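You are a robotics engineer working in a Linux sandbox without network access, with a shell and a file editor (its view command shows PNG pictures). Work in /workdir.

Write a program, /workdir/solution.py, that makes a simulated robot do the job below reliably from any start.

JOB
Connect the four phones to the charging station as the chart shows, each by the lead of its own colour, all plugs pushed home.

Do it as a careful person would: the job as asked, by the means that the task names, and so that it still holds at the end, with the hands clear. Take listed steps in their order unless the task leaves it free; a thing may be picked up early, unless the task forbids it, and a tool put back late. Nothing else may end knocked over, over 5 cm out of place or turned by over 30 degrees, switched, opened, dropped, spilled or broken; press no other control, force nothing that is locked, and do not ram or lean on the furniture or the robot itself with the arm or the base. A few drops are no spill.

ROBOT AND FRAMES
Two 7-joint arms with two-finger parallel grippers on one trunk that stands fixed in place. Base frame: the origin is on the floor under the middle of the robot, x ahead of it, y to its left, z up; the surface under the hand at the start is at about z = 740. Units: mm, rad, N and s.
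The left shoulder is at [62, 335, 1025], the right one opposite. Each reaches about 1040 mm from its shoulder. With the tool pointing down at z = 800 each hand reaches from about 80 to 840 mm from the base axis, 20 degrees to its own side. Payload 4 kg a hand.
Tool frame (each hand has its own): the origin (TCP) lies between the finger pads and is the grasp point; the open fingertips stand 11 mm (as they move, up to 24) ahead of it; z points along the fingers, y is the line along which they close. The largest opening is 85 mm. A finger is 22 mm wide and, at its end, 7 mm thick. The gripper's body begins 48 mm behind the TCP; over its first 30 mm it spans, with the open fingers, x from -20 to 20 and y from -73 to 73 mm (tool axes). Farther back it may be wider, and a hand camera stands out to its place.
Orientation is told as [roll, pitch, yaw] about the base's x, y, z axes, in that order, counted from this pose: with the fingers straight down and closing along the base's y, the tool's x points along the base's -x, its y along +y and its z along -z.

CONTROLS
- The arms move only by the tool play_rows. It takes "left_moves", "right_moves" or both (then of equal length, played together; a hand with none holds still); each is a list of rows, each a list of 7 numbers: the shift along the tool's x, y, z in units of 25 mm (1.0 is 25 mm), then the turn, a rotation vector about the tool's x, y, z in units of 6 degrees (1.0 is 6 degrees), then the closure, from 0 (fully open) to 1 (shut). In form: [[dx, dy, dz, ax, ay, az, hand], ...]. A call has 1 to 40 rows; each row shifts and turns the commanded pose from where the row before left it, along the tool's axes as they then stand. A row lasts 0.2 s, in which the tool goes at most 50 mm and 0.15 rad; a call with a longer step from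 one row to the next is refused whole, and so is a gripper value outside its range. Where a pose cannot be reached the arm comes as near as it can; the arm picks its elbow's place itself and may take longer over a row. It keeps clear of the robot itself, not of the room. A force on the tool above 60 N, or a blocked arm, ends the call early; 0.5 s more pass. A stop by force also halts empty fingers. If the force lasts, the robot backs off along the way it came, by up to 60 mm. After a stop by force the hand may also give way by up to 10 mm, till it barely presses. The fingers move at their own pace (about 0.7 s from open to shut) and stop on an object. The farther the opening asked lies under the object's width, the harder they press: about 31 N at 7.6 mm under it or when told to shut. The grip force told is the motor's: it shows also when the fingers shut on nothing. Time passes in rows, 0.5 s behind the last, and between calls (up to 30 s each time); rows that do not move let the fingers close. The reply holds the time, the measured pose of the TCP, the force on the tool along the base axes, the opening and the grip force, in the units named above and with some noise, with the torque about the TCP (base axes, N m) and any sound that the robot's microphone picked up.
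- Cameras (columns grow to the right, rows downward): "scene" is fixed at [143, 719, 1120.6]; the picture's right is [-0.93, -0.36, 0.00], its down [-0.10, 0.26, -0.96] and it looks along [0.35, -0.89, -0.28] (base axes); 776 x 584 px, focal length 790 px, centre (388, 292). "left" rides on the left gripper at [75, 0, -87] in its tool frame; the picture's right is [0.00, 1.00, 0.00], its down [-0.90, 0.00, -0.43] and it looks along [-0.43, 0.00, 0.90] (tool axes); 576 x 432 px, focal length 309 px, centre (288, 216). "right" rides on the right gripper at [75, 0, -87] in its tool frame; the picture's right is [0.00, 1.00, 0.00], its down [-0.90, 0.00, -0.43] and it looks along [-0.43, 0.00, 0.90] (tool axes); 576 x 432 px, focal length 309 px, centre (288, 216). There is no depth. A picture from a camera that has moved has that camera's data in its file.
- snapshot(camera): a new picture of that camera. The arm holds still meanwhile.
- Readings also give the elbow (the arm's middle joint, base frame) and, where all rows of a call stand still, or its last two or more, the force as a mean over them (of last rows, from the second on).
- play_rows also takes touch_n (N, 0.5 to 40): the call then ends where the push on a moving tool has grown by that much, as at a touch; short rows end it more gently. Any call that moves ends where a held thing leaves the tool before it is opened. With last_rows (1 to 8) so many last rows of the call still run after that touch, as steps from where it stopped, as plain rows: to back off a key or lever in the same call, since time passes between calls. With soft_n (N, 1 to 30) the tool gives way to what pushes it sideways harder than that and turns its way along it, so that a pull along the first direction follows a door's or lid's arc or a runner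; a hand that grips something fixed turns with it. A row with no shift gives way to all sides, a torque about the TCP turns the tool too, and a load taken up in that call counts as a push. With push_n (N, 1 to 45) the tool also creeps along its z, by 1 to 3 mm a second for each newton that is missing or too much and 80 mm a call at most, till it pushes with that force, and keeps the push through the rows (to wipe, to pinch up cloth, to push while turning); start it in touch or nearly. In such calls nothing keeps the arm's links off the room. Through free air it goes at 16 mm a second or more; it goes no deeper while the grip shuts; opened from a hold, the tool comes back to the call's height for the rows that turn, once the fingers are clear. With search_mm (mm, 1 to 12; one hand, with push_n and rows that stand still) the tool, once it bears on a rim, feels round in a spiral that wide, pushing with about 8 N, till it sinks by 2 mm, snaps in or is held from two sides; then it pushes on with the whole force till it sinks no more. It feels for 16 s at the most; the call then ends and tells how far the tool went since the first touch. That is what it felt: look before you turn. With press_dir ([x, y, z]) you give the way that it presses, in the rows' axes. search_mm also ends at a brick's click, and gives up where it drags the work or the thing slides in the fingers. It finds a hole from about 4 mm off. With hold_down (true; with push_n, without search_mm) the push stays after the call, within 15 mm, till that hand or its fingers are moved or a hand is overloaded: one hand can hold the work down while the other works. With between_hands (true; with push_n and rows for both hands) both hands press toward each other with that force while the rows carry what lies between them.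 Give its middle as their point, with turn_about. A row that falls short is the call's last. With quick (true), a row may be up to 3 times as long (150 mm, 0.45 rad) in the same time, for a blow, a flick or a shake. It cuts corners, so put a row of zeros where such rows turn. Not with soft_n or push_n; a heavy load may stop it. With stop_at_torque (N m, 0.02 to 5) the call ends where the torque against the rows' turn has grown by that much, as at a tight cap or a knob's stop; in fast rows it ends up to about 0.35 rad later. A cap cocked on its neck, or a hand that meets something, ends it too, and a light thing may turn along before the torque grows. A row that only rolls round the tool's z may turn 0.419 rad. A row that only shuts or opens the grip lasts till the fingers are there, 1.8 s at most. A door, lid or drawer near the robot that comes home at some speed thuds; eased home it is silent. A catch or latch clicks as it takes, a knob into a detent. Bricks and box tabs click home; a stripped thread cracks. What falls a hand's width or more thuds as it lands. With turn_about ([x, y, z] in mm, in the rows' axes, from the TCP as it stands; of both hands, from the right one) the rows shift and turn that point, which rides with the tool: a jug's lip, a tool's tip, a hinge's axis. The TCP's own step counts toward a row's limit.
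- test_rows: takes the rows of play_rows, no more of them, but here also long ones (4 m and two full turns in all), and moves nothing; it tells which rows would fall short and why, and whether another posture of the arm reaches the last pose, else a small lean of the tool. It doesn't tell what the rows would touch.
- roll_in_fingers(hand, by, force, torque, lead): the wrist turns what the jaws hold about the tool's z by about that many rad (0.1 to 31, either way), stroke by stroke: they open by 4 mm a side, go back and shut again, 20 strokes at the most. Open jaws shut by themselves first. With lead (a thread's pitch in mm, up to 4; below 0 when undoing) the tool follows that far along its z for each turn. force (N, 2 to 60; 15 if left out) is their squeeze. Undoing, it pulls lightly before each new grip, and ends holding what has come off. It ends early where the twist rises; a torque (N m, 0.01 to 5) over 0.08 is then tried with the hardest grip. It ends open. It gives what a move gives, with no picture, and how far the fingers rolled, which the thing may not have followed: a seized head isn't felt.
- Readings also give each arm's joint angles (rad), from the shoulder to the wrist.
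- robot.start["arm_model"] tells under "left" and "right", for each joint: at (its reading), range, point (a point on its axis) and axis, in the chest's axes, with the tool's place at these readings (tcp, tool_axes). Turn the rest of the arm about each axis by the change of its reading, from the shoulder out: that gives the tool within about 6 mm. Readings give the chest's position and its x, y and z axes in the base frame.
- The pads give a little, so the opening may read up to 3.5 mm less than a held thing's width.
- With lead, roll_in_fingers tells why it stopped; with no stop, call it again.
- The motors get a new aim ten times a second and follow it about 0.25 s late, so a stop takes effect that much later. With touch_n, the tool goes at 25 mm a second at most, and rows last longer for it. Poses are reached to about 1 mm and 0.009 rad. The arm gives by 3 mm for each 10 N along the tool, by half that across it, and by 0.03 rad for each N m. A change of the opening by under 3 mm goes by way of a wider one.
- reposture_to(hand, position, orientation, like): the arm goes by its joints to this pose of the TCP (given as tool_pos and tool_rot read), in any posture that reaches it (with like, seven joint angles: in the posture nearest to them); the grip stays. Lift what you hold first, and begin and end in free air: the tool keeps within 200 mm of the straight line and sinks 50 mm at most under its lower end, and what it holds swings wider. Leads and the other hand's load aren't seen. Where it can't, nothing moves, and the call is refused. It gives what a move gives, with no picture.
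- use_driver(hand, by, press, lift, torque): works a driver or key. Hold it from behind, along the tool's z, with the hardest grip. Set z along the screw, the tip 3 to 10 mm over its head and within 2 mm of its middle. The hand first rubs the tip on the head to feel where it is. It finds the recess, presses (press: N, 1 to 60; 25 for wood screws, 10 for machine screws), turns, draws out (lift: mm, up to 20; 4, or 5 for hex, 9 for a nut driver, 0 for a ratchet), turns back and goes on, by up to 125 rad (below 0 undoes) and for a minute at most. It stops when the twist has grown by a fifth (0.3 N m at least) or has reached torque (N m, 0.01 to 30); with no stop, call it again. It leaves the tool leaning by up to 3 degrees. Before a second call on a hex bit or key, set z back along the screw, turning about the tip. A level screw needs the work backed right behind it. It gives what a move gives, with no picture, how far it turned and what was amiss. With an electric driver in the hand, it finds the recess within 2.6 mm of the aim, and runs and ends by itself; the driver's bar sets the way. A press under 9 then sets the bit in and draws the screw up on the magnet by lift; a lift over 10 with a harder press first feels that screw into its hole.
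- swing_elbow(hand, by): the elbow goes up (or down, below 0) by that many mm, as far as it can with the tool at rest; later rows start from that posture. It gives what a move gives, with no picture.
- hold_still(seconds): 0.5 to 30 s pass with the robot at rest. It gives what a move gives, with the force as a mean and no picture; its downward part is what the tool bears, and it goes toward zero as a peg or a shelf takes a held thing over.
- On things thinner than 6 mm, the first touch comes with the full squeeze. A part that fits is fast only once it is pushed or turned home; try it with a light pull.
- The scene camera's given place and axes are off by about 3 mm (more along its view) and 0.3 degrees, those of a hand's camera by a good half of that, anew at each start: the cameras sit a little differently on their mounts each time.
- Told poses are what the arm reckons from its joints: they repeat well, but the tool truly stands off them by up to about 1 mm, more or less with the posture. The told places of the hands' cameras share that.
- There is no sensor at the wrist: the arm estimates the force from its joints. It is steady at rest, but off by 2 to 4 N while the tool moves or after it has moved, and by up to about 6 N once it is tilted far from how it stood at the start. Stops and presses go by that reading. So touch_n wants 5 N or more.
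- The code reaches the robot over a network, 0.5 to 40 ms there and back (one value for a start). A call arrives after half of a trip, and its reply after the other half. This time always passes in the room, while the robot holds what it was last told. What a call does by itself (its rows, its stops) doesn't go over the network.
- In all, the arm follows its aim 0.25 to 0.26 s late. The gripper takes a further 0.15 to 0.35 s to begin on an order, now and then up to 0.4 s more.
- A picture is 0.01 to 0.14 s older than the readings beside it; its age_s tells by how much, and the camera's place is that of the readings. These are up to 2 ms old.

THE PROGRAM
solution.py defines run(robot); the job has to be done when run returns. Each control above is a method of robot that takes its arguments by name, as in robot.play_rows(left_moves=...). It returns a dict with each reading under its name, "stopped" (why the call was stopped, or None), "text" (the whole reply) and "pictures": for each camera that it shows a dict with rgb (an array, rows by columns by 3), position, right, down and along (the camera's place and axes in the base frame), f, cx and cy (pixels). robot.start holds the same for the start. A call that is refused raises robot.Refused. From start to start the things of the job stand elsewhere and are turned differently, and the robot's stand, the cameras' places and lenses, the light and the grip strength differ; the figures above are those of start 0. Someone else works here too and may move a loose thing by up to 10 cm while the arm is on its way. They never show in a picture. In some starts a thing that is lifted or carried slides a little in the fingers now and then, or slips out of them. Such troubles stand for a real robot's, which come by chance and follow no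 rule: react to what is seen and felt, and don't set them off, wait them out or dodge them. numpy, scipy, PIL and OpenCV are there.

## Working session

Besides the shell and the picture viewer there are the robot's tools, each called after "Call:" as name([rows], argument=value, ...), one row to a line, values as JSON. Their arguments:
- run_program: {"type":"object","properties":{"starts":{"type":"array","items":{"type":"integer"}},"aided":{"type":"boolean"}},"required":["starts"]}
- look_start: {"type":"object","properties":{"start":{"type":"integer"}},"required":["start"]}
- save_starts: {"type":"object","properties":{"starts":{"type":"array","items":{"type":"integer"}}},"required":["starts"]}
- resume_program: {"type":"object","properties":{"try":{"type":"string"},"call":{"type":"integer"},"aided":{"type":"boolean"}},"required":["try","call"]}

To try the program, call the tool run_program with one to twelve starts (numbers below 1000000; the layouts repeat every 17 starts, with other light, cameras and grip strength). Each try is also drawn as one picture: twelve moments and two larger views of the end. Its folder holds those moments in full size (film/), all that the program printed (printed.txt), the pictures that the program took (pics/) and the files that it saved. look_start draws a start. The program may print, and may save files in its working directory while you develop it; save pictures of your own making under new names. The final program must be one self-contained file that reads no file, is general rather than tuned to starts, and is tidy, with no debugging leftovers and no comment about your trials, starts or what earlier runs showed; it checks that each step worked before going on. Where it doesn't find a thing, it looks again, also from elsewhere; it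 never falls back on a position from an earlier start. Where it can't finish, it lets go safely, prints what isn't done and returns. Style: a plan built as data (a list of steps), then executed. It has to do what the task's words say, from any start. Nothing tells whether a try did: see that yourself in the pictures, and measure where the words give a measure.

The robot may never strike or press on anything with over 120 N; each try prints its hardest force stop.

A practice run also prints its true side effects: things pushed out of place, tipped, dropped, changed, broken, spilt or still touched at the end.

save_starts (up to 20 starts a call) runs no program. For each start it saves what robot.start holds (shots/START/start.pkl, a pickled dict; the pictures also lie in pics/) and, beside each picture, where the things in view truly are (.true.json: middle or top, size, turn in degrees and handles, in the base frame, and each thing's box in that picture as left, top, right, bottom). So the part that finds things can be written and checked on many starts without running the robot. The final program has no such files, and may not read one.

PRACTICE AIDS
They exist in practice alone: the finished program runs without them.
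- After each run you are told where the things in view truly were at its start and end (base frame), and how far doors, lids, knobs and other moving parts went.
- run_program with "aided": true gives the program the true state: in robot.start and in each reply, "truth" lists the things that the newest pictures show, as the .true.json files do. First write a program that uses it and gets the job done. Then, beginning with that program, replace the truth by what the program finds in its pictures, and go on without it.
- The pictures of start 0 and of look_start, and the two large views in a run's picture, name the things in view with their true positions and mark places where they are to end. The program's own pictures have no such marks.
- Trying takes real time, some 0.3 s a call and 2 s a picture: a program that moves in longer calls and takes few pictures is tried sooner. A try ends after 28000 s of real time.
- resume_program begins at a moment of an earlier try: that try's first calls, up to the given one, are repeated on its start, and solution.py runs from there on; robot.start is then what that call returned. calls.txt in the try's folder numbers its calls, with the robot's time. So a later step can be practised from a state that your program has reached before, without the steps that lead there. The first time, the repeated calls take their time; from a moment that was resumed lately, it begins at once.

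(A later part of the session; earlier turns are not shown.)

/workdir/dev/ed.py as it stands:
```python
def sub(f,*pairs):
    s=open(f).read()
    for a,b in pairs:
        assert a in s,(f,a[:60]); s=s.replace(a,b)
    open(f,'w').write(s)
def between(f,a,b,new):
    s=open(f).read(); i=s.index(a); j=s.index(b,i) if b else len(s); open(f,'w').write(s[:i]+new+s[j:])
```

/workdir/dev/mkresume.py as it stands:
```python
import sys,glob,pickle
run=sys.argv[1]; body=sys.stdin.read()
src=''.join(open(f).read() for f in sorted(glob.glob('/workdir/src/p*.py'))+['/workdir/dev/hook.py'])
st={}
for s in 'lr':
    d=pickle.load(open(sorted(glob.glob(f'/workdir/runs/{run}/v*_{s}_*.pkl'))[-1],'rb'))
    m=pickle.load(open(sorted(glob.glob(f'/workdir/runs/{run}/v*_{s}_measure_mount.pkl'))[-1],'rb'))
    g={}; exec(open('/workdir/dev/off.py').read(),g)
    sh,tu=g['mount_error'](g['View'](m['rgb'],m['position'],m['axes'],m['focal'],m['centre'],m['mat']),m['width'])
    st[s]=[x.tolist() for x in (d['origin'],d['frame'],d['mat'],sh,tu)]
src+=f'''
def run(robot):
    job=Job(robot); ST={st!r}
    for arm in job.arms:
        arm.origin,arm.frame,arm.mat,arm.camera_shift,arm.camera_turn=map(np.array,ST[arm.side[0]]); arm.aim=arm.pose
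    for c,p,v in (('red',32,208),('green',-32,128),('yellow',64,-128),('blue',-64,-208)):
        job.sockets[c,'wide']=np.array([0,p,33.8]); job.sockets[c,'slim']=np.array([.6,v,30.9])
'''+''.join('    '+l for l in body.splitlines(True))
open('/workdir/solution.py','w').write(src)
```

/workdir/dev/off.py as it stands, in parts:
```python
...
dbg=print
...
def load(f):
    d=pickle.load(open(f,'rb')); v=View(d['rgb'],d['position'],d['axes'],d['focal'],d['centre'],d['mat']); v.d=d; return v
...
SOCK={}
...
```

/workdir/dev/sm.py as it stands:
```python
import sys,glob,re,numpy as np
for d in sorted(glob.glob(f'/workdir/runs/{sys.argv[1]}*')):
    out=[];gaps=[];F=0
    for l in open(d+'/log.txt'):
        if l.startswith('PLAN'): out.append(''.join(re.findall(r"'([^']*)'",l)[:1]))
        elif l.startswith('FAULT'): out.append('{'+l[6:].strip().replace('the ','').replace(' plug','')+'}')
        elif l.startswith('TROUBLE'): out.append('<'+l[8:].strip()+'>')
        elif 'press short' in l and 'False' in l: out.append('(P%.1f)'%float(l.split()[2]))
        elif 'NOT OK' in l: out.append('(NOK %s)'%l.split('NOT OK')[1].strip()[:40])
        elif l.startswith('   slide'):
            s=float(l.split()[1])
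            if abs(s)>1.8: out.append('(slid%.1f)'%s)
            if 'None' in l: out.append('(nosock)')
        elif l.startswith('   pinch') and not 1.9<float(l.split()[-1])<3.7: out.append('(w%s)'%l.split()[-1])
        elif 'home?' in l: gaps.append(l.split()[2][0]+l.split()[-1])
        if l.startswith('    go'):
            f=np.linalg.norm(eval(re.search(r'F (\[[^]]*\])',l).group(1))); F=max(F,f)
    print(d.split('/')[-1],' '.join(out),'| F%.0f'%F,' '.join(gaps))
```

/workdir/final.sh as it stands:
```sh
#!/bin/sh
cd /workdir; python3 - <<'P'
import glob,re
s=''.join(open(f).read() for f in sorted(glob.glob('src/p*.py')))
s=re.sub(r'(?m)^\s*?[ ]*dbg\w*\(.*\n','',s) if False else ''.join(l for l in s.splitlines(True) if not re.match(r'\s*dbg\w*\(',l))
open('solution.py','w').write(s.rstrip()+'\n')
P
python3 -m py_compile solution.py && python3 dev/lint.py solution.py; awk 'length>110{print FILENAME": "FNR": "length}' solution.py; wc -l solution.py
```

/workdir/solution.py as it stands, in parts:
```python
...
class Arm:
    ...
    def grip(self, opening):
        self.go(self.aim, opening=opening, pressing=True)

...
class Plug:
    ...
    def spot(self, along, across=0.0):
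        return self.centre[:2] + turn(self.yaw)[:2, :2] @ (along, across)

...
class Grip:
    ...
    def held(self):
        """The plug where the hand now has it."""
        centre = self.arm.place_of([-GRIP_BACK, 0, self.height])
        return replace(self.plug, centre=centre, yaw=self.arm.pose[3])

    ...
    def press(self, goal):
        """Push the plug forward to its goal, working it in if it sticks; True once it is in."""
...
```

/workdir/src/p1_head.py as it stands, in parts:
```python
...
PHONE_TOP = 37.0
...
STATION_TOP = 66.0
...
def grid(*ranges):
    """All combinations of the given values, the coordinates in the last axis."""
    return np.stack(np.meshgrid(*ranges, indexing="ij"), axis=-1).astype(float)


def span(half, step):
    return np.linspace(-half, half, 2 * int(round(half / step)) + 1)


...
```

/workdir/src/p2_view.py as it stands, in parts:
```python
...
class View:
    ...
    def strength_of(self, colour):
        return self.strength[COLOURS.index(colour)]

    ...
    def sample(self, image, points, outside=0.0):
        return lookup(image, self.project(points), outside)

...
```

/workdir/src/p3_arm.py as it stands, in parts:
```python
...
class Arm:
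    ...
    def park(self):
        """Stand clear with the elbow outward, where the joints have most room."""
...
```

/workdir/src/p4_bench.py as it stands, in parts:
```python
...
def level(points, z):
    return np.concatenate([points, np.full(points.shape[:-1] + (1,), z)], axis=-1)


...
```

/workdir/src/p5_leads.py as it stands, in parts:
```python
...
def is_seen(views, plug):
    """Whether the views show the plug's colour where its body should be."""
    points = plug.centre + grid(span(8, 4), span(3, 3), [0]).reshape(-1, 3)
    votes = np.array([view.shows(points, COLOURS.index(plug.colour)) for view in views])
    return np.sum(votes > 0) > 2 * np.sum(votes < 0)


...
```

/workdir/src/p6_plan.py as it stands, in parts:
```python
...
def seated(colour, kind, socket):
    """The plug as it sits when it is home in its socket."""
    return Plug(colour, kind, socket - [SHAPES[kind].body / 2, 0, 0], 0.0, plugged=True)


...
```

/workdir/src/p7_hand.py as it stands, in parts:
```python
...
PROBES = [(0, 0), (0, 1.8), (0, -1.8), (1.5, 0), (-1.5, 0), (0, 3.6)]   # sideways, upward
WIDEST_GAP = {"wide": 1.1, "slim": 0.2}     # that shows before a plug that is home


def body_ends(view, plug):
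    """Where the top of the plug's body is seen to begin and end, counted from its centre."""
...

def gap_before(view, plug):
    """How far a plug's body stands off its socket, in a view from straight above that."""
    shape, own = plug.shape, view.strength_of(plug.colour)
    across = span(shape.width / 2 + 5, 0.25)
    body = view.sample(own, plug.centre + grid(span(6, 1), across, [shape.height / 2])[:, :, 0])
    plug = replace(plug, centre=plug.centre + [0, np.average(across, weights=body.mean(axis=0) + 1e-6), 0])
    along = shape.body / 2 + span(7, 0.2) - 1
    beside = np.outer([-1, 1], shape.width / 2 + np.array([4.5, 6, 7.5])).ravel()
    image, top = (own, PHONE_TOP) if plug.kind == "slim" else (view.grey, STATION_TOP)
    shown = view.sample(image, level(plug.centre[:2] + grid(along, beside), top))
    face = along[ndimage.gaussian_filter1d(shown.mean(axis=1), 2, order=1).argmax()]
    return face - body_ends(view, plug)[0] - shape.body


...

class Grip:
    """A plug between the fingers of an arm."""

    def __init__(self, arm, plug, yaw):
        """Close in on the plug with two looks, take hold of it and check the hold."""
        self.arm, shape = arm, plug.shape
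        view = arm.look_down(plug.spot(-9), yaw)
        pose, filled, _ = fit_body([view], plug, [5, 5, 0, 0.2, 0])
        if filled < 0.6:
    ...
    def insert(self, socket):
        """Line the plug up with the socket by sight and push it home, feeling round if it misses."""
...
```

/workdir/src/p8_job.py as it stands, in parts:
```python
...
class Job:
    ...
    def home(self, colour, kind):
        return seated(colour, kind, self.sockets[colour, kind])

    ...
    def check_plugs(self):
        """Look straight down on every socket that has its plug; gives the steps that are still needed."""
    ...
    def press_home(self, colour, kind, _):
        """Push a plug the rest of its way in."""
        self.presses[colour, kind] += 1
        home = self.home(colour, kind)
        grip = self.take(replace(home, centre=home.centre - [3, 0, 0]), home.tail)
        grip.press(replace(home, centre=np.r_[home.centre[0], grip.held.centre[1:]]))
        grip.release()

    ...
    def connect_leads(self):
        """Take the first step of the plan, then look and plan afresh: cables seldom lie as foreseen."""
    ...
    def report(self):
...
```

View /workdir/v/a.png

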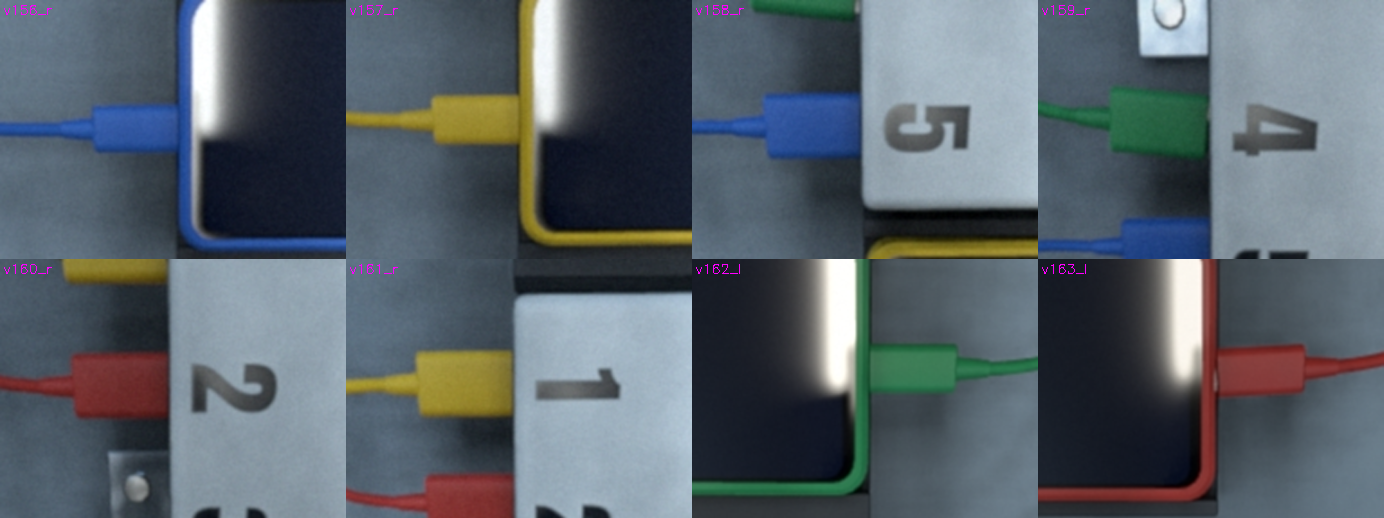

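```bash
cd /workdir && python3 - <<'E'
import sys; sys.path.insert(0,'dev')
from ed import *
between('src/p7_hand.py','def gap_before','class Grip','''def middle_line(view, plug):
    """How far to the side of its place the plug's body is seen, and how far askew."""
    along, across = span(8, 1), span(plug.shape.width / 2 + 5, 0.25)
    top = plug.centre + grid(along, across, [plug.shape.height / 2])[:, :, 0]
    shown = np.clip(view.sample(view.strength_of(plug.colour), top), 0.2, 0.5) - 0.199
    skew, aside = np.polyfit(along, shown @ across / shown.sum(axis=1), 1)
    return aside, skew


def gap_before(view, plug):
    """How far a plug's body stands off its socket, in a view from straight above that."""
    shape, along = plug.shape, plug.shape.body / 2 + span(7, 0.2) - 1
    beside = np.outer([-1, 1], shape.width / 2 + np.array([4.5, 6, 7.5])).ravel()
    in_phone = plug.kind == "slim"
    image, top = (view.strength_of(plug.colour), PHONE_TOP) if in_phone else (view.grey, STATION_TOP)
    shown = view.sample(image, level(plug.centre[:2] + grid(along, beside), top))
    face = along[ndimage.gaussian_filter1d(shown.mean(axis=1), 2, order=1).argmax()]
    return face - body_ends(view, plug)[0] - shape.body


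def is_home(view, plug):
    """Whether a view from straight above a socket shows the plug squarely and right up against it."""
    aside, skew = middle_line(view, plug)
    plug = replace(plug, centre=plug.centre + [0, aside, 0])
    dbg("   home?", plug, round(skew, 3), round(gap_before(view, plug), 1))
    return is_seen([view], plug) and abs(skew) < MOST_SKEW and gap_before(view, plug) < WIDEST_GAP[plug.kind]


''')
sub('src/p7_hand.py',("# that shows before a plug that is home\n","# that shows before a plug that is home\nMOST_SKEW = 0.045\n"))
E
cat > /tmp/t.py <<'E'
exec(open('dev/off.py').read())
R={'wide':[],'slim':[],'skew':[]}
for f in sorted(glob.glob('runs/0[12]*/v*check_plugs.pkl')):
    if f<'runs/018': continue
    v=load(f); key=min(SOCK,key=lambda k:abs(SOCK[k][1]-v.position[1])); p=seated(*key,SOCK[key])
    a,s=middle_line(v,p); p=replace(p,centre=p.centre+[0,a,0])
    g=gap_before(v,p); R[key[1]].append(round(float(g),1)); R['skew'].append(round(abs(float(s))*200)/200)
    if g>WIDEST_GAP[key[1]]-0.35 or abs(s)>0.028 or not is_seen([v],p): print(f,key,round(g,1),round(s,3))
for k in R: print(k,sorted(Counter(R[k]).items()))
E
python3 /tmp/t.py; tail -1 runs/027_start34/calls.txt
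```

```text
runs/021_start40/v189_l_check_plugs.pkl ('yellow', 'wide') 1.8 0.007
runs/022_start40/v001_l_check_plugs.pkl ('yellow', 'wide') 1.6 0.003
runs/027_start34/v159_r_check_plugs.pkl ('green', 'wide') 1.0 -0.097
runs/027_start34/v163_l_check_plugs.pkl ('red', 'slim') -0.2 0.043
wide [(-0.4, 1), (-0.2, 2), (0.0, 21), (0.2, 43), (0.4, 50), (0.6, 15), (1.0, 1), (1.6, 1), (1.8, 1)]
slim [(-1.2, 1), (-1.0, 17), (-0.8, 60), (-0.6, 45), (-0.4, 15), (-0.2, 1)]
skew [(0.0, 120), (0.005, 118), (0.01, 28), (0.015, 3), (0.02, 3), (0.045, 1), (0.095, 1)]
597 897.1 s reposture_to
```

```bash
cd /workdir && sed -i 's/MOST_SKEW = 0.045/MOST_SKEW = 0.035/' src/p7_hand.py && python3 dev/mkresume.py 027_start34 <<'E'
job.plugged=set(job.sockets)
job.connect_leads(); job.park(); job.report()
E
```

```text
(no output)
```

Call:
resume_program(try="027_start34", call=597)

```text
start 34: the program ran to its end; ended at 1049 s after 138 calls; force stops 0; side effects: none; picture: runs/028_start34/film.png
truly, at the start (base frame, mm): red lead middle [375.0, -122.0, 742.0]; wide red plug middle [491.0, -90.0, 744.0], turned -99.0 degrees; slim red plug middle [473.0, -188.0, 743.0], turned -99.0 degrees; green lead middle [466.0, 214.0, 742.0]; wide green plug middle [584.0, 196.0, 744.0], turned -123.0 degrees; slim green plug middle [529.0, 113.0, 743.0], turned -124.0 degrees; yellow lead middle [360.0, -202.0, 743.0]; wide yellow plug middle [459.0, -136.0, 744.0], turned -81.0 degrees; slim yellow plug middle [474.0, -235.0, 743.0], turned -81.0 degrees; blue lead middle [409.0, 49.0, 742.0]; wide blue plug middle [528.0, 50.0, 744.0], turned -114.0 degrees; slim blue plug middle [486.0, -41.0, 743.0], turned -114.0 degrees; return label middle [568.0, -455.0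, 815.0], turned -90.0 degrees; slim charger middle [420.0, -405.0, 748.0], turned 0.0 degrees; red cased phone middle [646.0, 143.0, 771.0], turned -90.0 degrees; green cased phone middle [646.0, 63.0, 771.0], turned -90.0 degrees
truly, at the end (base frame, mm): red lead middle [486.0, 51.0, 761.0]; wide red plug middle [566.0, -33.0, 774.0], turned -90.0 degrees; slim red plug middle [567.0, 142.0, 771.0], turned -90.0 degrees; green lead middle [482.0, -10.0, 757.0]; wide green plug middle [567.0, -96.0, 774.0], turned -90.0 degrees; slim green plug middle [567.0, 63.0, 771.0], turned -90.0 degrees; yellow lead middle [469.0, -97.0, 755.0]; wide yellow plug middle [567.0, -1.0, 774.0], turned -90.0 degrees; slim yellow plug middle [568.0, -193.0, 771.0], turned -90.0 degrees; blue lead middle [464.0, -203.0, 756.0]; wide blue plug middle [567.0, -129.0, 774.0], turned -90.0 degrees; slim blue plug middle [568.0, -273.0, 771.0], turned -90.0 degrees; return label middle [568.0, -455.0, 815.0], turned -90.0 degrees; foam-packed phone middle [420.0, -495.0, 748.0], turned 0.0 degrees; label feeder middle [616.0, -455.0, 777.0], turned -90.0 degrees; slim charger middle [420.0, -405.0, 748.0], turned 0.0 degrees
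truly, parts that move: teal mailer left inner wall turns from 90 (shut) to 0 (open) degrees: -0 at the start, -0 to -0 on the way, -0 at the end
done: all plugs are home
```

```bash
cd /workdir && python3 dev/sm.py 028; grep "home?" runs/028*/log.txt | grep -E "wide green|slim red"; awk '/PLAN \[.press/{f=1} f{print}' runs/028*/log.txt | grep -v LOOK | head -22 | sed 's/ q \[[^]]*\]//' | cut -c1-200
```

```text
028_start34 press-wg (P-0.6) (P-0.7) (P-0.9) (P-1.0) (P-1.0) press-sr (P-4.8) (P-4.9) (P-4.9) (P-5.0) (P-5.0)  | F28 s-1.0 s-1.0 w0.0 w1.0 w0.0 w0.2 s-0.8 s-0.6 s-0.8 s-0.8 w0.0 w0.0 w0.0 w0.4 s-0.8 s-0.2 s-1.0 s-1.0 w0.0 w0.0 w0.0 w0.2 s-0.4 s-0.8
   home? the wide green plug -0.097 1.0
   home? the slim red plug 0.047 -0.6
   home? the wide green plug -0.003 0.0
   home? the slim red plug 0.047 -0.2
   home? the wide green plug -0.004 0.0
   home? the slim red plug -0.0 -0.8
PLAN ['press-wg', 'press-sr']
    go r t=939.1 [ 50. -32. 100.   0.   0.   0.] err [-0.14  0.2   0.3   0.23 -0.3  -0.2 ] F [-2.2, -1.2, 0.1] w 84.7 g 0.1  
    go r t=941.0 [-16.43 -29.66  93.8   -0.1    0.     0.  ] err [ 0.48 -0.02  0.8  -0.08  0.1   0.  ] F [-1.0, 1.0, 1.7] w 19.9 g 0.1  
   fit [-13.25 -29.97  33.8 ] [-13.1  -30.03  33.8   -0.1    0.  ] 0.8838410738887228 -inf
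    go r t=942.7 [-16.29 -29.72  66.1   -0.1    0.     0.  ] err [-1.07 -0.06 -0.7  -0.35  0.1   0.  ] F [0.0, 0.9, 1.7] w 19.9 g 0.2  
    go r t=944.1 [-16.29 -29.72  54.1   -0.1    0.     0.  ] err [-0.47  0.04  0.   -0.35  0.1   0.  ] F [-1.0, 0.1, 0.8] w 19.9 g 0.2  
    go r t=945.3 [-16.29 -29.72  54.1   -0.1    0.     0.  ] err [-0.47  0.14  0.   -0.35  0.    0.  ] F [-1.0, 0.8, 0.9] w 16.1 g 20.7  
    go r t=947.0 [ -5.7 -29.9  54.1   0.    0.    0. ] err [-9.95 -0.98  0.2   0.03  2.1  -0.7 ] F [-19.8, -6.1, 4.9] w 16.1 g 20.2  
   press short -0.5543461598259913 False
    go r t=947.9 [ -3.2 -29.9  55.    0.    0.    0. ] err [-12.35  -0.98  -0.7    0.43   2.3   -0.7 ] F [-22.9, -5.9, 6.9] w 16.1 g 21.3  
   press short -0.6543452247036043 False
    go r t=948.8 [ -2.2 -29.9  53.2   0.    0.    0. ] err [-13.15  -0.78   0.8    0.53   2.4   -0.9 ] F [-25.4, -6.4, 8.9] w 16.1 g 20.6  
   press short -0.8534784299357963 False
    go r t=949.5 [ -2.2  -29.15  54.1    0.     0.     0.  ] err [-13.05  -1.53  -0.2    0.43   2.4   -1.1 ] F [-25.6, -6.5, 9.1] w 16.1 g 20.9  
   press short -0.9534774948134075 False
    go r t=950.2 [ -2.2  -30.65  54.1    0.     0.     0.  ] err [-13.05  -0.13  -0.2    0.63   2.4   -0.9 ] F [-26.0, -5.0, 8.5] w 16.1 g 20.6  
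   press short -0.9539099570749237 False
    go r t=951.6 [-14.75 -30.65  54.1    0.     0.     0.  ] err [-1.   -0.53 -0.4   0.23  0.    0.  ] F [-3.4, -0.7, 1.3] w 16.1 g 20.7  
   rear -3.744364164555826
    go r t=953.5 [-14.75 -30.65  54.1    0.     0.     0.  ] err [ 0.1   0.57 -0.2   0.23  0.    0.  ] F [0.3, -0.6, 0.2] w 24.1 g 0.0  
    go r t=955.0 [-17.75 -30.65  99.1    0.     0.     0.  ] err [-0.1  -0.14 -0.3   0.23  0.    0.  ] F [-0.7, 0.2, -0.9] w 24.1 g 0.1  
    go r t=956.5 [-15.92   0.   181.15   0.     0.27   0.  ] err [-0.66  0.52 -1.05  0.13  0.1   0.2 ] F [-0.2, 0.3, -1.0] w 85.0 g 0.1  
```

```bash
cd /workdir && python3 - <<'E'
import sys; sys.path.insert(0,'dev')
from ed import *
sub('src/p8_job.py',('''        """Push a plug the rest of its way in."""''','''        """Set a plug straight in its socket and push it the rest of its way in."""'''),
("""        grip.press(replace(home, centre=np.r_[home.centre[0], grip.held.centre[1:]]))
""","""        mouth, height = grip.held.spot(home.shape.body / 2), grip.held.centre[2]
        grip.press(replace(home, centre=np.array([home.centre[0], mouth[1], height])))
"""))
E
./final.sh; grep -n -i -E "dbg|pickle|open\(|truth|start [0-9]|trial" solution.py; head -24 solution.py; cp solution.py old/final_029.py
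```

```text
undefined set()
unused {'run'}
1622 solution.py
"""Connect four phones to a charging station, each by the lead of its colour, as a chart shows.

The robot finds the phones and the station and reads the chart. Then it repeats: map the leads,
plan the steps that are left, carry out the first. A step lays a lead where it is free of the
others, or pushes one plug into its socket; the next map shows whether it worked. At the end each
plug is looked at from straight above, and pressed again if it is not home.

Once the station is found, all poses are in its frame: the origin is on the table under the
middle of its front, x points into it, y to the left, z up. Units: mm, rad, N.
"""
import itertools
from collections import Counter, namedtuple
from dataclasses import dataclass, replace
from functools import cache, cached_property

import cv2
import numpy as np
from scipy import ndimage, optimize
from scipy.spatial import cKDTree
from scipy.spatial.transform import Rotation

# ---------------------------------------------------------------- the robot

SIDE = {"left": 1, "right": -1}
```

Call:
run_program(starts=[51,52,53,54,55,56,57,58,59])

```text
start 51: the program ran to its end; ended at 799 s after 528 calls; force stops 0; side effects: none; picture: runs/029_start51/film.png
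truly, at the start (base frame, mm): red lead middle [375.0, -122.0, 742.0]; wide red plug middle [491.0, -90.0, 744.0], turned -99.0 degrees; slim red plug middle [473.0, -188.0, 743.0], turned -99.0 degrees; green lead middle [466.0, 214.0, 742.0]; wide green plug middle [584.0, 196.0, 744.0], turned -123.0 degrees; slim green plug middle [529.0, 113.0, 743.0], turned -124.0 degrees; yellow lead middle [360.0, -202.0, 743.0]; wide yellow plug middle [459.0, -136.0, 744.0], turned -81.0 degrees; slim yellow plug middle [474.0, -235.0, 743.0], turned -81.0 degrees; blue lead middle [409.0, 49.0, 742.0]; wide blue plug middle [528.0, 50.0, 744.0], turned -114.0 degrees; slim blue plug middle [486.0, -41.0, 743.0], turned -114.0 degrees; red cased phone middle [646.0, 143.0, 771.0], turned -90.0 degrees; green cased phone middle [646.0, 63.0, 771.0], turned -90.0 degrees; return label middle [568.0, -455.0, 815.0], turned -90.0 degrees; blue cased phone middle [646.0, -273.0, 771.0], turned -90.0 degrees
truly, at the end (base frame, mm): red lead middle [486.0, 50.0, 762.0]; wide red plug middle [567.0, -33.0, 774.0], turned -90.0 degrees; slim red plug middle [567.0, 143.0, 771.0], turned -90.0 degrees; green lead middle [482.0, -11.0, 759.0]; wide green plug middle [567.0, -97.0, 774.0], turned -90.0 degrees; slim green plug middle [567.0, 63.0, 771.0], turned -90.0 degrees; yellow lead middle [468.0, -96.0, 756.0]; wide yellow plug middle [567.0, -1.0, 774.0], turned -90.0 degrees; slim yellow plug middle [568.0, -193.0, 771.0], turned -90.0 degrees; blue lead middle [464.0, -200.0, 755.0]; wide blue plug middle [567.0, -129.0, 774.0], turned -90.0 degrees; slim blue plug middle [568.0, -273.0, 771.0], turned -90.0 degrees; return label middle [568.0, -455.0, 815.0],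 turned -90.0 degrees; foam-packed phone middle [420.0, -495.0, 748.0], turned 0.0 degrees; label feeder middle [616.0, -455.0, 777.0], turned -90.0 degrees; slim charger middle [420.0, -405.0, 748.0], turned 0.0 degrees
truly, parts that move: teal mailer left inner wall turns from 90 (shut) to 0 (open) degrees: -0 at the start, -0 to -0 on the way, -0 at the end
chart: red to port 2, green to port 4, yellow to port 1, blue to port 5
done: all plugs are home

start 52: the program ran to its end; ended at 957 s after 620 calls; force stops 0; side effects: none; picture: runs/029_start52/film.png
truly, at the start (base frame, mm): red lead middle [311.0, -132.0, 743.0]; wide red plug middle [385.0, -32.0, 744.0], turned -60.0 degrees; slim red plug middle [424.0, -124.0, 744.0], turned -58.0 degrees; green lead middle [252.0, 128.0, 740.0]; wide green plug middle [364.0, 170.0, 744.0], turned -94.0 degrees; slim green plug middle [355.0, 71.0, 744.0], turned -94.0 degrees; yellow lead middle [324.0, -196.0, 743.0]; wide yellow plug middle [442.0, -184.0, 744.0], turned -107.0 degrees; slim yellow plug middle [409.0, -278.0, 743.0], turned -108.0 degrees; blue lead middle [387.0, 90.0, 742.0]; wide blue plug middle [471.0, 175.0, 744.0], turned -69.0 degrees; slim blue plug middle [506.0, 81.0, 743.0], turned -69.0 degrees; return label middle [518.0, -405.0, 815.0], turned -90.0 degrees; red cased phone middle [596.0, 193.0, 771.0], turned -90.0 degrees; blue cased phone middle [596.0, -223.0, 771.0], turned -90.0 degrees; label feeder middle [566.0, -405.0, 777.0], turned -90.0 degrees
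truly, at the end (base frame, mm): red lead middle [426.0, 106.0, 772.0]; wide red plug middle [517.0, 17.0, 774.0], turned -90.0 degrees; slim red plug middle [517.0, 193.0, 771.0], turned -90.0 degrees; green lead middle [425.0, 28.0, 772.0]; wide green plug middle [517.0, -47.0, 774.0], turned -90.0 degrees; slim green plug middle [517.0, 113.0, 771.0], turned -90.0 degrees; yellow lead middle [419.0, -46.0, 756.0]; wide yellow plug middle [517.0, 49.0, 774.0], turned -90.0 degrees; slim yellow plug middle [517.0, -142.0, 771.0], turned -90.0 degrees; blue lead middle [414.0, -150.0, 755.0]; wide blue plug middle [517.0, -79.0, 774.0], turned -90.0 degrees; slim blue plug middle [518.0, -223.0, 771.0], turned -90.0 degrees; return label middle [518.0, -405.0, 815.0], turned -90.0 degrees; label feeder middle [566.0, -405.0, 777.0], turned -90.0 degrees; foam-packed phone middle [370.0, -445.0, 748.0], turned 0.0 degrees; teal mailer left inner wall middle [397.0, -550.0, 741.0], turned to -0.0 degrees (shut 90.0, open 0.0)
truly, parts that move: teal mailer left inner wall turns from 90 (shut) to 0 (open) degrees: -0 at the start, -0 to -0 on the way, -0 at the end
chart: red to port 2, green to port 4, yellow to port 1, blue to port 5
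done: all plugs are home

start 53: the program ran to its end; ended at 783 s after 499 calls; force stops 0; side effects: none; picture: runs/029_start53/film.png
truly, at the start (base frame, mm): red lead middle [399.0, -102.0, 742.0]; wide red plug middle [497.0, -34.0, 744.0], turned -80.0 degrees; slim red plug middle [514.0, -132.0, 743.0], turned -80.0 degrees; green lead middle [462.0, 212.0, 742.0]; wide green plug middle [553.0, 288.0, 744.0], turned -75.0 degrees; slim green plug middle [579.0, 192.0, 743.0], turned -75.0 degrees; yellow lead middle [474.0, -188.0, 742.0]; wide yellow plug middle [601.0, -177.0, 744.0], turned -121.0 degrees; slim yellow plug middle [549.0, -263.0, 743.0], turned -121.0 degrees; blue lead middle [409.0, 81.0, 742.0]; wide blue plug middle [524.0, 114.0, 744.0], turned -99.0 degrees; slim blue plug middle [508.0, 15.0, 743.0], turned -99.0 degrees; blue cased phone middle [696.0, -223.0, 771.0], turned -90.0 degrees; yellow cased phone middle [696.0, -143.0, 771.0], turned -90.0 degrees; return label middle [618.0, -405.0, 815.0], turned -90.0 degrees; slim charger middle [470.0, -355.0, 748.0], turned 0.0 degrees
truly, at the end (base frame, mm): red lead middle [539.0, 95.0, 757.0]; wide red plug middle [616.0, 17.0, 774.0], turned -90.0 degrees; slim red plug middle [617.0, 193.0, 771.0], turned -90.0 degrees; green lead middle [529.0, 49.0, 767.0]; wide green plug middle [617.0, -47.0, 774.0], turned -90.0 degrees; slim green plug middle [617.0, 113.0, 771.0], turned -90.0 degrees; yellow lead middle [520.0, -60.0, 760.0]; wide yellow plug middle [617.0, 49.0, 774.0], turned -90.0 degrees; slim yellow plug middle [617.0, -143.0, 771.0], turned -90.0 degrees; blue lead middle [514.0, -151.0, 755.0]; wide blue plug middle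 [617.0, -79.0, 774.0], turned -90.0 degrees; slim blue plug middle [618.0, -223.0, 771.0], turned -90.0 degrees; return label middle [618.0, -405.0, 815.0], turned -90.0 degrees; foam-packed phone middle [470.0, -445.0, 748.0], turned 0.0 degrees; teal mailer left inner wall middle [497.0, -550.0, 741.0], turned to -0.0 degrees (shut 90.0, open 0.0); slim charger middle [470.0, -355.0, 748.0], turned 0.0 degrees
truly, parts that move: teal mailer left inner wall turns from 90 (shut) to 0 (open) degrees: -0 at the start, -0 to -0 on the way, -0 at the end
chart: red to port 2, green to port 4, yellow to port 1, blue to port 5
done: all plugs are home

start 54: the program ran to its end; ended at 710 s after 468 calls; force stops 0; side effects: none; picture: runs/029_start54/film.png
truly, at the start (base frame, mm): red lead middle [269.0, -187.0, 742.0]; wide red plug middle [329.0, -84.0, 744.0], turned -55.0 degrees; slim red plug middle [386.0, -166.0, 743.0], turned -55.0 degrees; green lead middle [341.0, 53.0, 742.0]; wide green plug middle [451.0, 97.0, 744.0], turned -93.0 degrees; slim green plug middle [445.0, -2.0, 743.0], turned -93.0 degrees; yellow lead middle [352.0, -315.0, 742.0]; wide yellow plug middle [451.0, -249.0, 744.0], turned -81.0 degrees; slim yellow plug middle [466.0, -348.0, 743.0], turned -81.0 degrees; blue lead middle [331.0, 88.0, 743.0]; wide blue plug middle [442.0, 131.0, 744.0], turned -93.0 degrees; slim blue plug middle [436.0, 32.0, 743.0], turned -93.0 degrees; return label middle [468.0, -455.0, 815.0], turned -90.0 degrees; label feeder middle [516.0, -455.0, 777.0], turned -90.0 degrees; blue cased phone middle [546.0, -273.0, 771.0], turned -90.0 degrees; green cased phone middle [546.0, 63.0, 771.0], turned -90.0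 degrees
truly, at the end (base frame, mm): red lead middle [379.0, 61.0, 769.0]; wide red plug middle [467.0, -33.0, 774.0], turned -90.0 degrees; slim red plug middle [467.0, 144.0, 771.0], turned -90.0 degrees; green lead middle [383.0, -11.0, 760.0]; wide green plug middle [467.0, -97.0, 774.0], turned -90.0 degrees; slim green plug middle [467.0, 64.0, 771.0], turned -90.0 degrees; yellow lead middle [368.0, -97.0, 758.0]; wide yellow plug middle [467.0, -1.0, 774.0], turned -90.0 degrees; slim yellow plug middle [468.0, -193.0, 771.0], turned -90.0 degrees; blue lead middle [364.0, -200.0, 753.0]; wide blue plug middle [467.0, -129.0, 774.0], turned -90.0 degrees; slim blue plug middle [468.0, -273.0, 770.0], turned -90.0 degrees; return label middle [468.0, -455.0, 815.0], turned -90.0 degrees; label feeder middle [516.0, -455.0, 777.0], turned -90.0 degrees; foam-packed phone middle [320.0, -495.0, 748.0], turned 0.0 degrees; slim charger middle [320.0, -405.0, 748.0], turned 0.0 degrees
chart: red to port 2, green to port 4, yellow to port 1, blue to port 5
done: all plugs are home

start 55: the program ran to its end; ended at 1008 s after 618 calls; force stops 0; side effects: none; picture: runs/029_start55/film.png
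truly, at the start (base frame, mm): red lead middle [377.0, 19.0, 744.0]; wide red plug middle [477.0, 96.0, 744.0], turned -87.0 degrees; slim red plug middle [481.0, -4.0, 743.0], turned -87.0 degrees; green lead middle [329.0, 271.0, 742.0]; wide green plug middle [448.0, 278.0, 744.0], turned -112.0 degrees; slim green plug middle [410.0, 185.0, 743.0], turned -112.0 degrees; yellow lead middle [316.0, -61.0, 741.0]; wide yellow plug middle [423.0, -8.0, 744.0], turned -89.0 degrees; slim yellow plug middle [425.0, -108.0, 743.0], turned -89.0 degrees; blue lead middle [436.0, 69.0, 746.0]; wide blue plug middle [540.0, 88.0, 744.0], turned -94.0 degrees; slim blue plug middle [533.0, -12.0, 744.0], turned -94.0 degrees; yellow cased phone middle [646.0, -93.0, 771.0], turned -90.0 degrees; blue cased phone middle [646.0, -173.0, 771.0], turned -90.0 degrees; return label middle [568.0, -355.0, 815.0], turned -90.0 degrees; slim charger middle [420.0, -305.0, 748.0], turned 0.0 degrees
truly, at the end (base frame, mm): red lead middle [482.0, 148.0, 771.0]; wide red plug middle [567.0, 67.0, 774.0], turned -90.0 degrees; slim red plug middle [567.0, 243.0, 771.0], turned -90.0 degrees; green lead middle [477.0, 87.0, 768.0]; wide green plug middle [567.0, 3.0, 774.0], turned -90.0 degrees; slim green plug middle [567.0, 164.0, 771.0], turned -90.0 degrees; yellow lead middle [468.0, 3.0, 756.0]; wide yellow plug middle [566.0, 99.0, 774.0], turned -90.0 degrees; slim yellow plug middle [567.0, -93.0, 771.0], turned -90.0 degrees; blue lead middle [468.0, -82.0, 761.0]; wide blue plug middle [567.0, -29.0, 774.0], turned -90.0 degrees; slim blue plug middle [568.0, -173.0, 771.0], turned -90.0 degrees; return label middle [568.0, -355.0, 815.0], turned -90.0 degrees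; teal mailer left inner wall middle [447.0, -500.0, 741.0], turned to -0.0 degrees (shut 90.0, open 0.0); foam-packed phone middle [420.0, -395.0, 748.0], turned 0.0 degrees; teal mailer left wall top middle [447.0, -531.0, 741.0], turned to -0.0 degrees (shut 90.0, open 0.0)
truly, parts that move: teal mailer left inner wall turns from 90 (shut) to 0 (open) degrees: -0 at the start, -0 to -0 on the way, -0 at the end; teal mailer left wall top turns from 90 (shut) to 0 (open) degrees: -0 at the start, -0 to -0 on the way, -0 at the end
chart: red to port 2, green to port 4, yellow to port 1, blue to port 5
done: all plugs are home

start 56: the program ran to its end; ended at 764 s after 499 calls; force stops 0; side effects: none; picture: runs/029_start56/film.png
truly, at the start (base frame, mm): red lead middle [309.0, -102.0, 742.0]; wide red plug middle [410.0, -38.0, 744.0], turned -83.0 degrees; slim red plug middle [422.0, -138.0, 743.0], turned -83.0 degrees; green lead middle [373.0, 158.0, 742.0]; wide green plug middle [455.0, 244.0, 744.0], turned -68.0 degrees; slim green plug middle [492.0, 152.0, 743.0], turned -69.0 degrees; yellow lead middle [343.0, -189.0, 742.0]; wide yellow plug middle [472.0, -179.0, 744.0], turned -125.0 degrees; slim yellow plug middle [414.0, -261.0, 743.0], turned -125.0 degrees; blue lead middle [319.0, 99.0, 744.0]; wide blue plug middle [438.0, 81.0, 745.0], turned -122.0 degrees; slim blue plug middle [383.0, 1.0, 743.0], turned -121.0 degrees; return label middle [518.0, -405.0, 815.0], turned -90.0 degrees; blue cased phone middle [596.0, -223.0, 771.0], turned -90.0 degrees; yellow cased phone middle [596.0, -143.0, 771.0], turned -90.0 degrees; label feeder middle [566.0, -405.0, 777.0], turned -90.0 degrees
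truly, at the end (base frame, mm): red lead middle [439.0, 96.0, 757.0]; wide red plug middle [517.0, 17.0, 774.0], turned -90.0 degrees; slim red plug middle [517.0, 193.0, 771.0], turned -90.0 degrees; green lead middle [429.0, 48.0, 768.0]; wide green plug middle [517.0, -47.0, 774.0], turned -90.0 degrees; slim green plug middle [517.0, 113.0, 771.0], turned -90.0 degrees; yellow lead middle [421.0, -63.0, 760.0]; wide yellow plug middle [517.0, 49.0, 774.0], turned -90.0 degrees; slim yellow plug middle [518.0, -143.0, 771.0], turned -90.0 degrees; blue lead middle [414.0, -150.0, 754.0]; wide blue plug middle [517.0, -79.0, 774.0], turned -90.0 degrees; slim blue plug middle [518.0, -223.0, 771.0], turned -90.0 degrees; return label middle [518.0, -405.0, 815.0], turned -90.0 degrees; label feeder middle [566.0, -405.0, 777.0], turned -90.0 degrees; foam-packed phone middle [370.0, -445.0, 748.0], turned 0.0 degrees; teal mailer left inner wall middle [397.0, -550.0, 741.0], turned to -0.0 degrees (shut 90.0, open 0.0)
truly, parts that move: teal mailer left inner wall turns from 90 (shut) to 0 (open) degrees: -0 at the start, -0 to -0 on the way, -0 at the end
chart: red to port 2, green to port 4, yellow to port 1, blue to port 5
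done: all plugs are home

start 57: the program ran to its end; ended at 971 s after 615 calls; force stops 0; side effects: none; picture: runs/029_start57/film.png
truly, at the start (base frame, mm): red lead middle [311.0, 89.0, 744.0]; wide red plug middle [407.0, 160.0, 744.0], turned -78.0 degrees; slim red plug middle [426.0, 62.0, 744.0], turned -80.0 degrees; green lead middle [322.0, 247.0, 743.0]; wide green plug middle [397.0, 341.0, 744.0], turned -62.0 degrees; slim green plug middle [439.0, 250.0, 743.0], turned -66.0 degrees; yellow lead middle [316.0, -8.0, 743.0]; wide yellow plug middle [434.0, -16.0, 744.0], turned -117.0 degrees; slim yellow plug middle [387.0, -104.0, 743.0], turned -119.0 degrees; blue lead middle [337.0, 145.0, 743.0]; wide blue plug middle [434.0, 204.0, 745.0], turned -86.0 degrees; slim blue plug middle [453.0, 107.0, 743.0], turned -84.0 degrees; red cased phone middle [596.0, 293.0, 771.0], turned -90.0 degrees; green cased phone middle [596.0, 213.0, 771.0], turned -90.0 degrees; return label middle [518.0, -305.0, 815.0], turned -90.0 degrees; blue cased phone middle [596.0, -123.0, 771.0], turned -90.0 degrees
truly, at the end (base frame, mm): red lead middle [436.0, 202.0, 763.0]; wide red plug middle [516.0, 117.0, 774.0], turned -90.0 degrees; slim red plug middle [517.0, 293.0, 771.0], turned -90.0 degrees; green lead middle [425.0, 137.0, 769.0]; wide green plug middle [517.0, 53.0, 774.0], turned -90.0 degrees; slim green plug middle [517.0, 214.0, 771.0], turned -90.0 degrees; yellow lead middle [418.0, 53.0, 759.0]; wide yellow plug middle [517.0, 149.0, 774.0], turned -90.0 degrees; slim yellow plug middle [517.0, -42.0, 771.0], turned -90.0 degrees; blue lead middle [414.0, -51.0, 754.0]; wide blue plug middle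 [517.0, 21.0, 774.0], turned -90.0 degrees; slim blue plug middle [517.0, -122.0, 771.0], turned -90.0 degrees; return label middle [518.0, -305.0, 815.0], turned -90.0 degrees; teal mailer left back ear middle [474.0, -526.0, 741.0], turned to 0.0 degrees (shut 90.0, open 0.0); teal mailer left wall top middle [397.0, -481.0, 741.0], turned to -0.0 degrees (shut 90.0, open 0.0); teal mailer left inner wall middle [397.0, -450.0, 741.0], turned to -0.0 degrees (shut 90.0, open 0.0)
truly, parts that move: teal mailer left back ear turns from 90 (shut) to 0 (open) degrees: 0 at the start, 0 to 0 on the way, 0 at the end; teal mailer left wall top turns from 90 (shut) to 0 (open) degrees: -0 at the start, -0 to -0 on the way, -0 at the end; teal mailer left inner wall turns from 90 (shut) to 0 (open) degrees: -0 at the start, -0 to -0 on the way, -0 at the end
chart: red to port 2, green to port 4, yellow to port 1, blue to port 5
done: all plugs are home

start 58: the program ran to its end; ended at 812 s after 528 calls; force stops 0; side effects: none; picture: runs/029_start58/film.png
truly, at the start (base frame, mm): red lead middle [360.0, -5.0, 742.0]; wide red plug middle [483.0, -2.0, 744.0], turned -108.0 degrees; slim red plug middle [437.0, -90.0, 743.0], turned -116.0 degrees; green lead middle [302.0, 121.0, 740.0]; wide green plug middle [400.0, 196.0, 744.0], turned -77.0 degrees; slim green plug middle [416.0, 83.0, 744.0], turned -82.0 degrees; yellow lead middle [406.0, -100.0, 743.0]; wide yellow plug middle [522.0, -78.0, 744.0], turned -104.0 degrees; slim yellow plug middle [499.0, -175.0, 743.0], turned -104.0 degrees; blue lead middle [429.0, 93.0, 742.0]; wide blue plug middle [519.0, 172.0, 744.0], turned -72.0 degrees; slim blue plug middle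 [545.0, 76.0, 743.0], turned -75.0 degrees; red cased phone middle [646.0, 243.0, 771.0], turned -90.0 degrees; green cased phone middle [646.0, 163.0, 771.0], turned -90.0 degrees; yellow cased phone middle [646.0, -93.0, 771.0], turned -90.0 degrees; blue cased phone middle [646.0, -173.0, 771.0], turned -90.0 degrees
truly, at the end (base frame, mm): red lead middle [486.0, 151.0, 762.0]; wide red plug middle [567.0, 67.0, 774.0], turned -90.0 degrees; slim red plug middle [567.0, 243.0, 771.0], turned -90.0 degrees; green lead middle [482.0, 88.0, 758.0]; wide green plug middle [567.0, 3.0, 774.0], turned -90.0 degrees; slim green plug middle [567.0, 163.0, 771.0], turned -90.0 degrees; yellow lead middle [468.0, 4.0, 756.0]; wide yellow plug middle [567.0, 99.0, 774.0], turned -90.0 degrees; slim yellow plug middle [567.0, -93.0, 771.0], turned -90.0 degrees; blue lead middle [464.0, -101.0, 754.0]; wide blue plug middle [567.0, -29.0, 774.0], turned -90.0 degrees; slim blue plug middle [567.0, -173.0, 771.0], turned -90.0 degrees; return label middle [568.0, -355.0, 815.0], turned -90.0 degrees; teal mailer left inner wall middle [447.0, -500.0, 741.0], turned to -0.0 degrees (shut 90.0, open 0.0); foam-packed phone middle [420.0, -395.0, 748.0], turned 0.0 degrees; teal mailer left wall top middle [447.0, -532.0, 741.0], turned to -0.0 degrees (shut 90.0, open 0.0)
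truly, parts that move: teal mailer left inner wall turns from 90 (shut) to 0 (open) degrees: -0 at the start, -0 to -0 on the way, -0 at the end; teal mailer left wall top turns from 90 (shut) to 0 (open) degrees: -0 at the start, -0 to -0 on the way, -0 at the end
chart: red to port 2, green to port 4, yellow to port 1, blue to port 5
done: all plugs are home

start 59: the program ran to its end; ended at 821 s after 528 calls; force stops 0; side effects: none; picture: runs/029_start59/film.png
truly, at the start (base frame, mm): red lead middle [380.0, -78.0, 742.0]; wide red plug middle [461.0, 10.0, 744.0], turned -68.0 degrees; slim red plug middle [499.0, -82.0, 743.0], turned -68.0 degrees; green lead middle [292.0, 223.0, 742.0]; wide green plug middle [396.0, 281.0, 744.0], turned -86.0 degrees; slim green plug middle [403.0, 182.0, 743.0], turned -86.0 degrees; yellow lead middle [393.0, -229.0, 742.0]; wide yellow plug middle [490.0, -172.0, 744.0], turned -79.0 degrees; slim yellow plug middle [508.0, -270.0, 743.0], turned -79.0 degrees; blue lead middle [344.0, 177.0, 743.0]; wide blue plug middle [462.0, 165.0, 744.0], turned -121.0 degrees; slim blue plug middle [411.0, 79.0, 743.0], turned -121.0 degrees; red cased phone middle [596.0, 243.0, 771.0], turned -90.0 degrees; green cased phone middle [596.0, 163.0, 771.0], turned -90.0 degrees; return label middle [518.0, -355.0, 815.0], turned -90.0 degrees; blue cased phone middle [596.0, -173.0, 771.0], turned -90.0 degrees
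truly, at the end (base frame, mm): red lead middle [427.0, 156.0, 771.0]; slim red plug middle [517.0, 243.0, 771.0], turned -90.0 degrees; slim green plug middle [517.0, 163.0, 771.0], turned -90.0 degrees; blue lead middle [414.0, -101.0, 754.0]; slim blue plug middle [518.0, -173.0, 771.0], turned -90.0 degrees; return label middle [518.0, -355.0, 815.0], turned -90.0 degrees; label feeder middle [566.0, -355.0, 777.0], turned -90.0 degrees; teal mailer left inner wall middle [397.0, -500.0, 741.0], turned to -0.0 degrees (shut 90.0, open 0.0); teal mailer left wall top middle [397.0, -532.0, 741.0], turned to -0.0 degrees (shut 90.0, open 0.0); teal mailer left back ear middle [474.0, -576.0, 741.0], turned to 0.0 degrees (shut 90.0, open 0.0); foam-packed phone middle [370.0, -395.0, 748.0], turned 0.0 degrees; teal mailer left outer wall middle [397.0, -564.0, 741.0], turned to -0.0 degrees (shut 90.0, open 0.0); teal mailer left lid wing middle [552.0, -584.0, 741.0], turned to 0.0 degrees (shut 90.0, open 0.0); slim charger middle [371.0, -306.0, 748.0], turned 1.0 degrees; teal mailer left front ear middle [320.0, -576.0, 741.0], turned to -0.0 degrees (shut 90.0, open 0.0); teal mailer back wall middle [476.0, -690.0, 741.0], turned to -0.0 degrees (shut 90.0, open 0.0)
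truly, parts that move: teal mailer left inner wall turns from 90 (shut) to 0 (open) degrees: -0 at the start, -0 to -0 on the way, -0 at the end; teal mailer left wall top turns from 90 (shut) to 0 (open) degrees: -0 at the start, -0 to -0 on the way, -0 at the end; teal mailer left back ear turns from 90 (shut) to 0 (open) degrees: 0 at the start, 0 to 0 on the way, 0 at the end; teal mailer left outer wall turns from 90 (shut) to 0 (open) degrees: -0 at the start, -0 to -0 on the way, -0 at the end; teal mailer left lid wing turns from 90 (shut) to 0 (open) degrees: 0 at the start, 0 to 0 on the way, 0 at the end; teal mailer left front ear turns from 90 (shut) to 0 (open) degrees: -0 at the start, -0 to -0 on the way, -0 at the end; teal mailer back wall turns from 90 (shut) to 0 (open) degrees: -0 at the start, -0 to -0 on the way, -0 at the end
chart: red to port 2, green to port 4, yellow to port 1, blue to port 5
the fingers missed the blue cable; looking again
done: all plugs are home
```

```bash
cd /workdir && cmp solution.py old/final_029.py && echo same && ls runs/029_start59 && ls runs/029_start59/pics | tail -20 && cat runs/029_start59/printed.txt
```

```text
same
calls.txt
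film
film.png
pics
printed.txt
solution.py
552_left.json
552_left.png
554_left.json
554_left.png
558_right.json
558_right.png
560_right.json
560_right.png
562_right.json
562_right.png
567_left.json
567_left.png
569_left.json
569_left.png
571_left.json
571_left.png
573_left.json
573_left.png
575_left.json
575_left.png
chart: red to port 2, green to port 4, yellow to port 1, blue to port 5
the fingers missed the blue cable; looking again
done: all plugs are home
```

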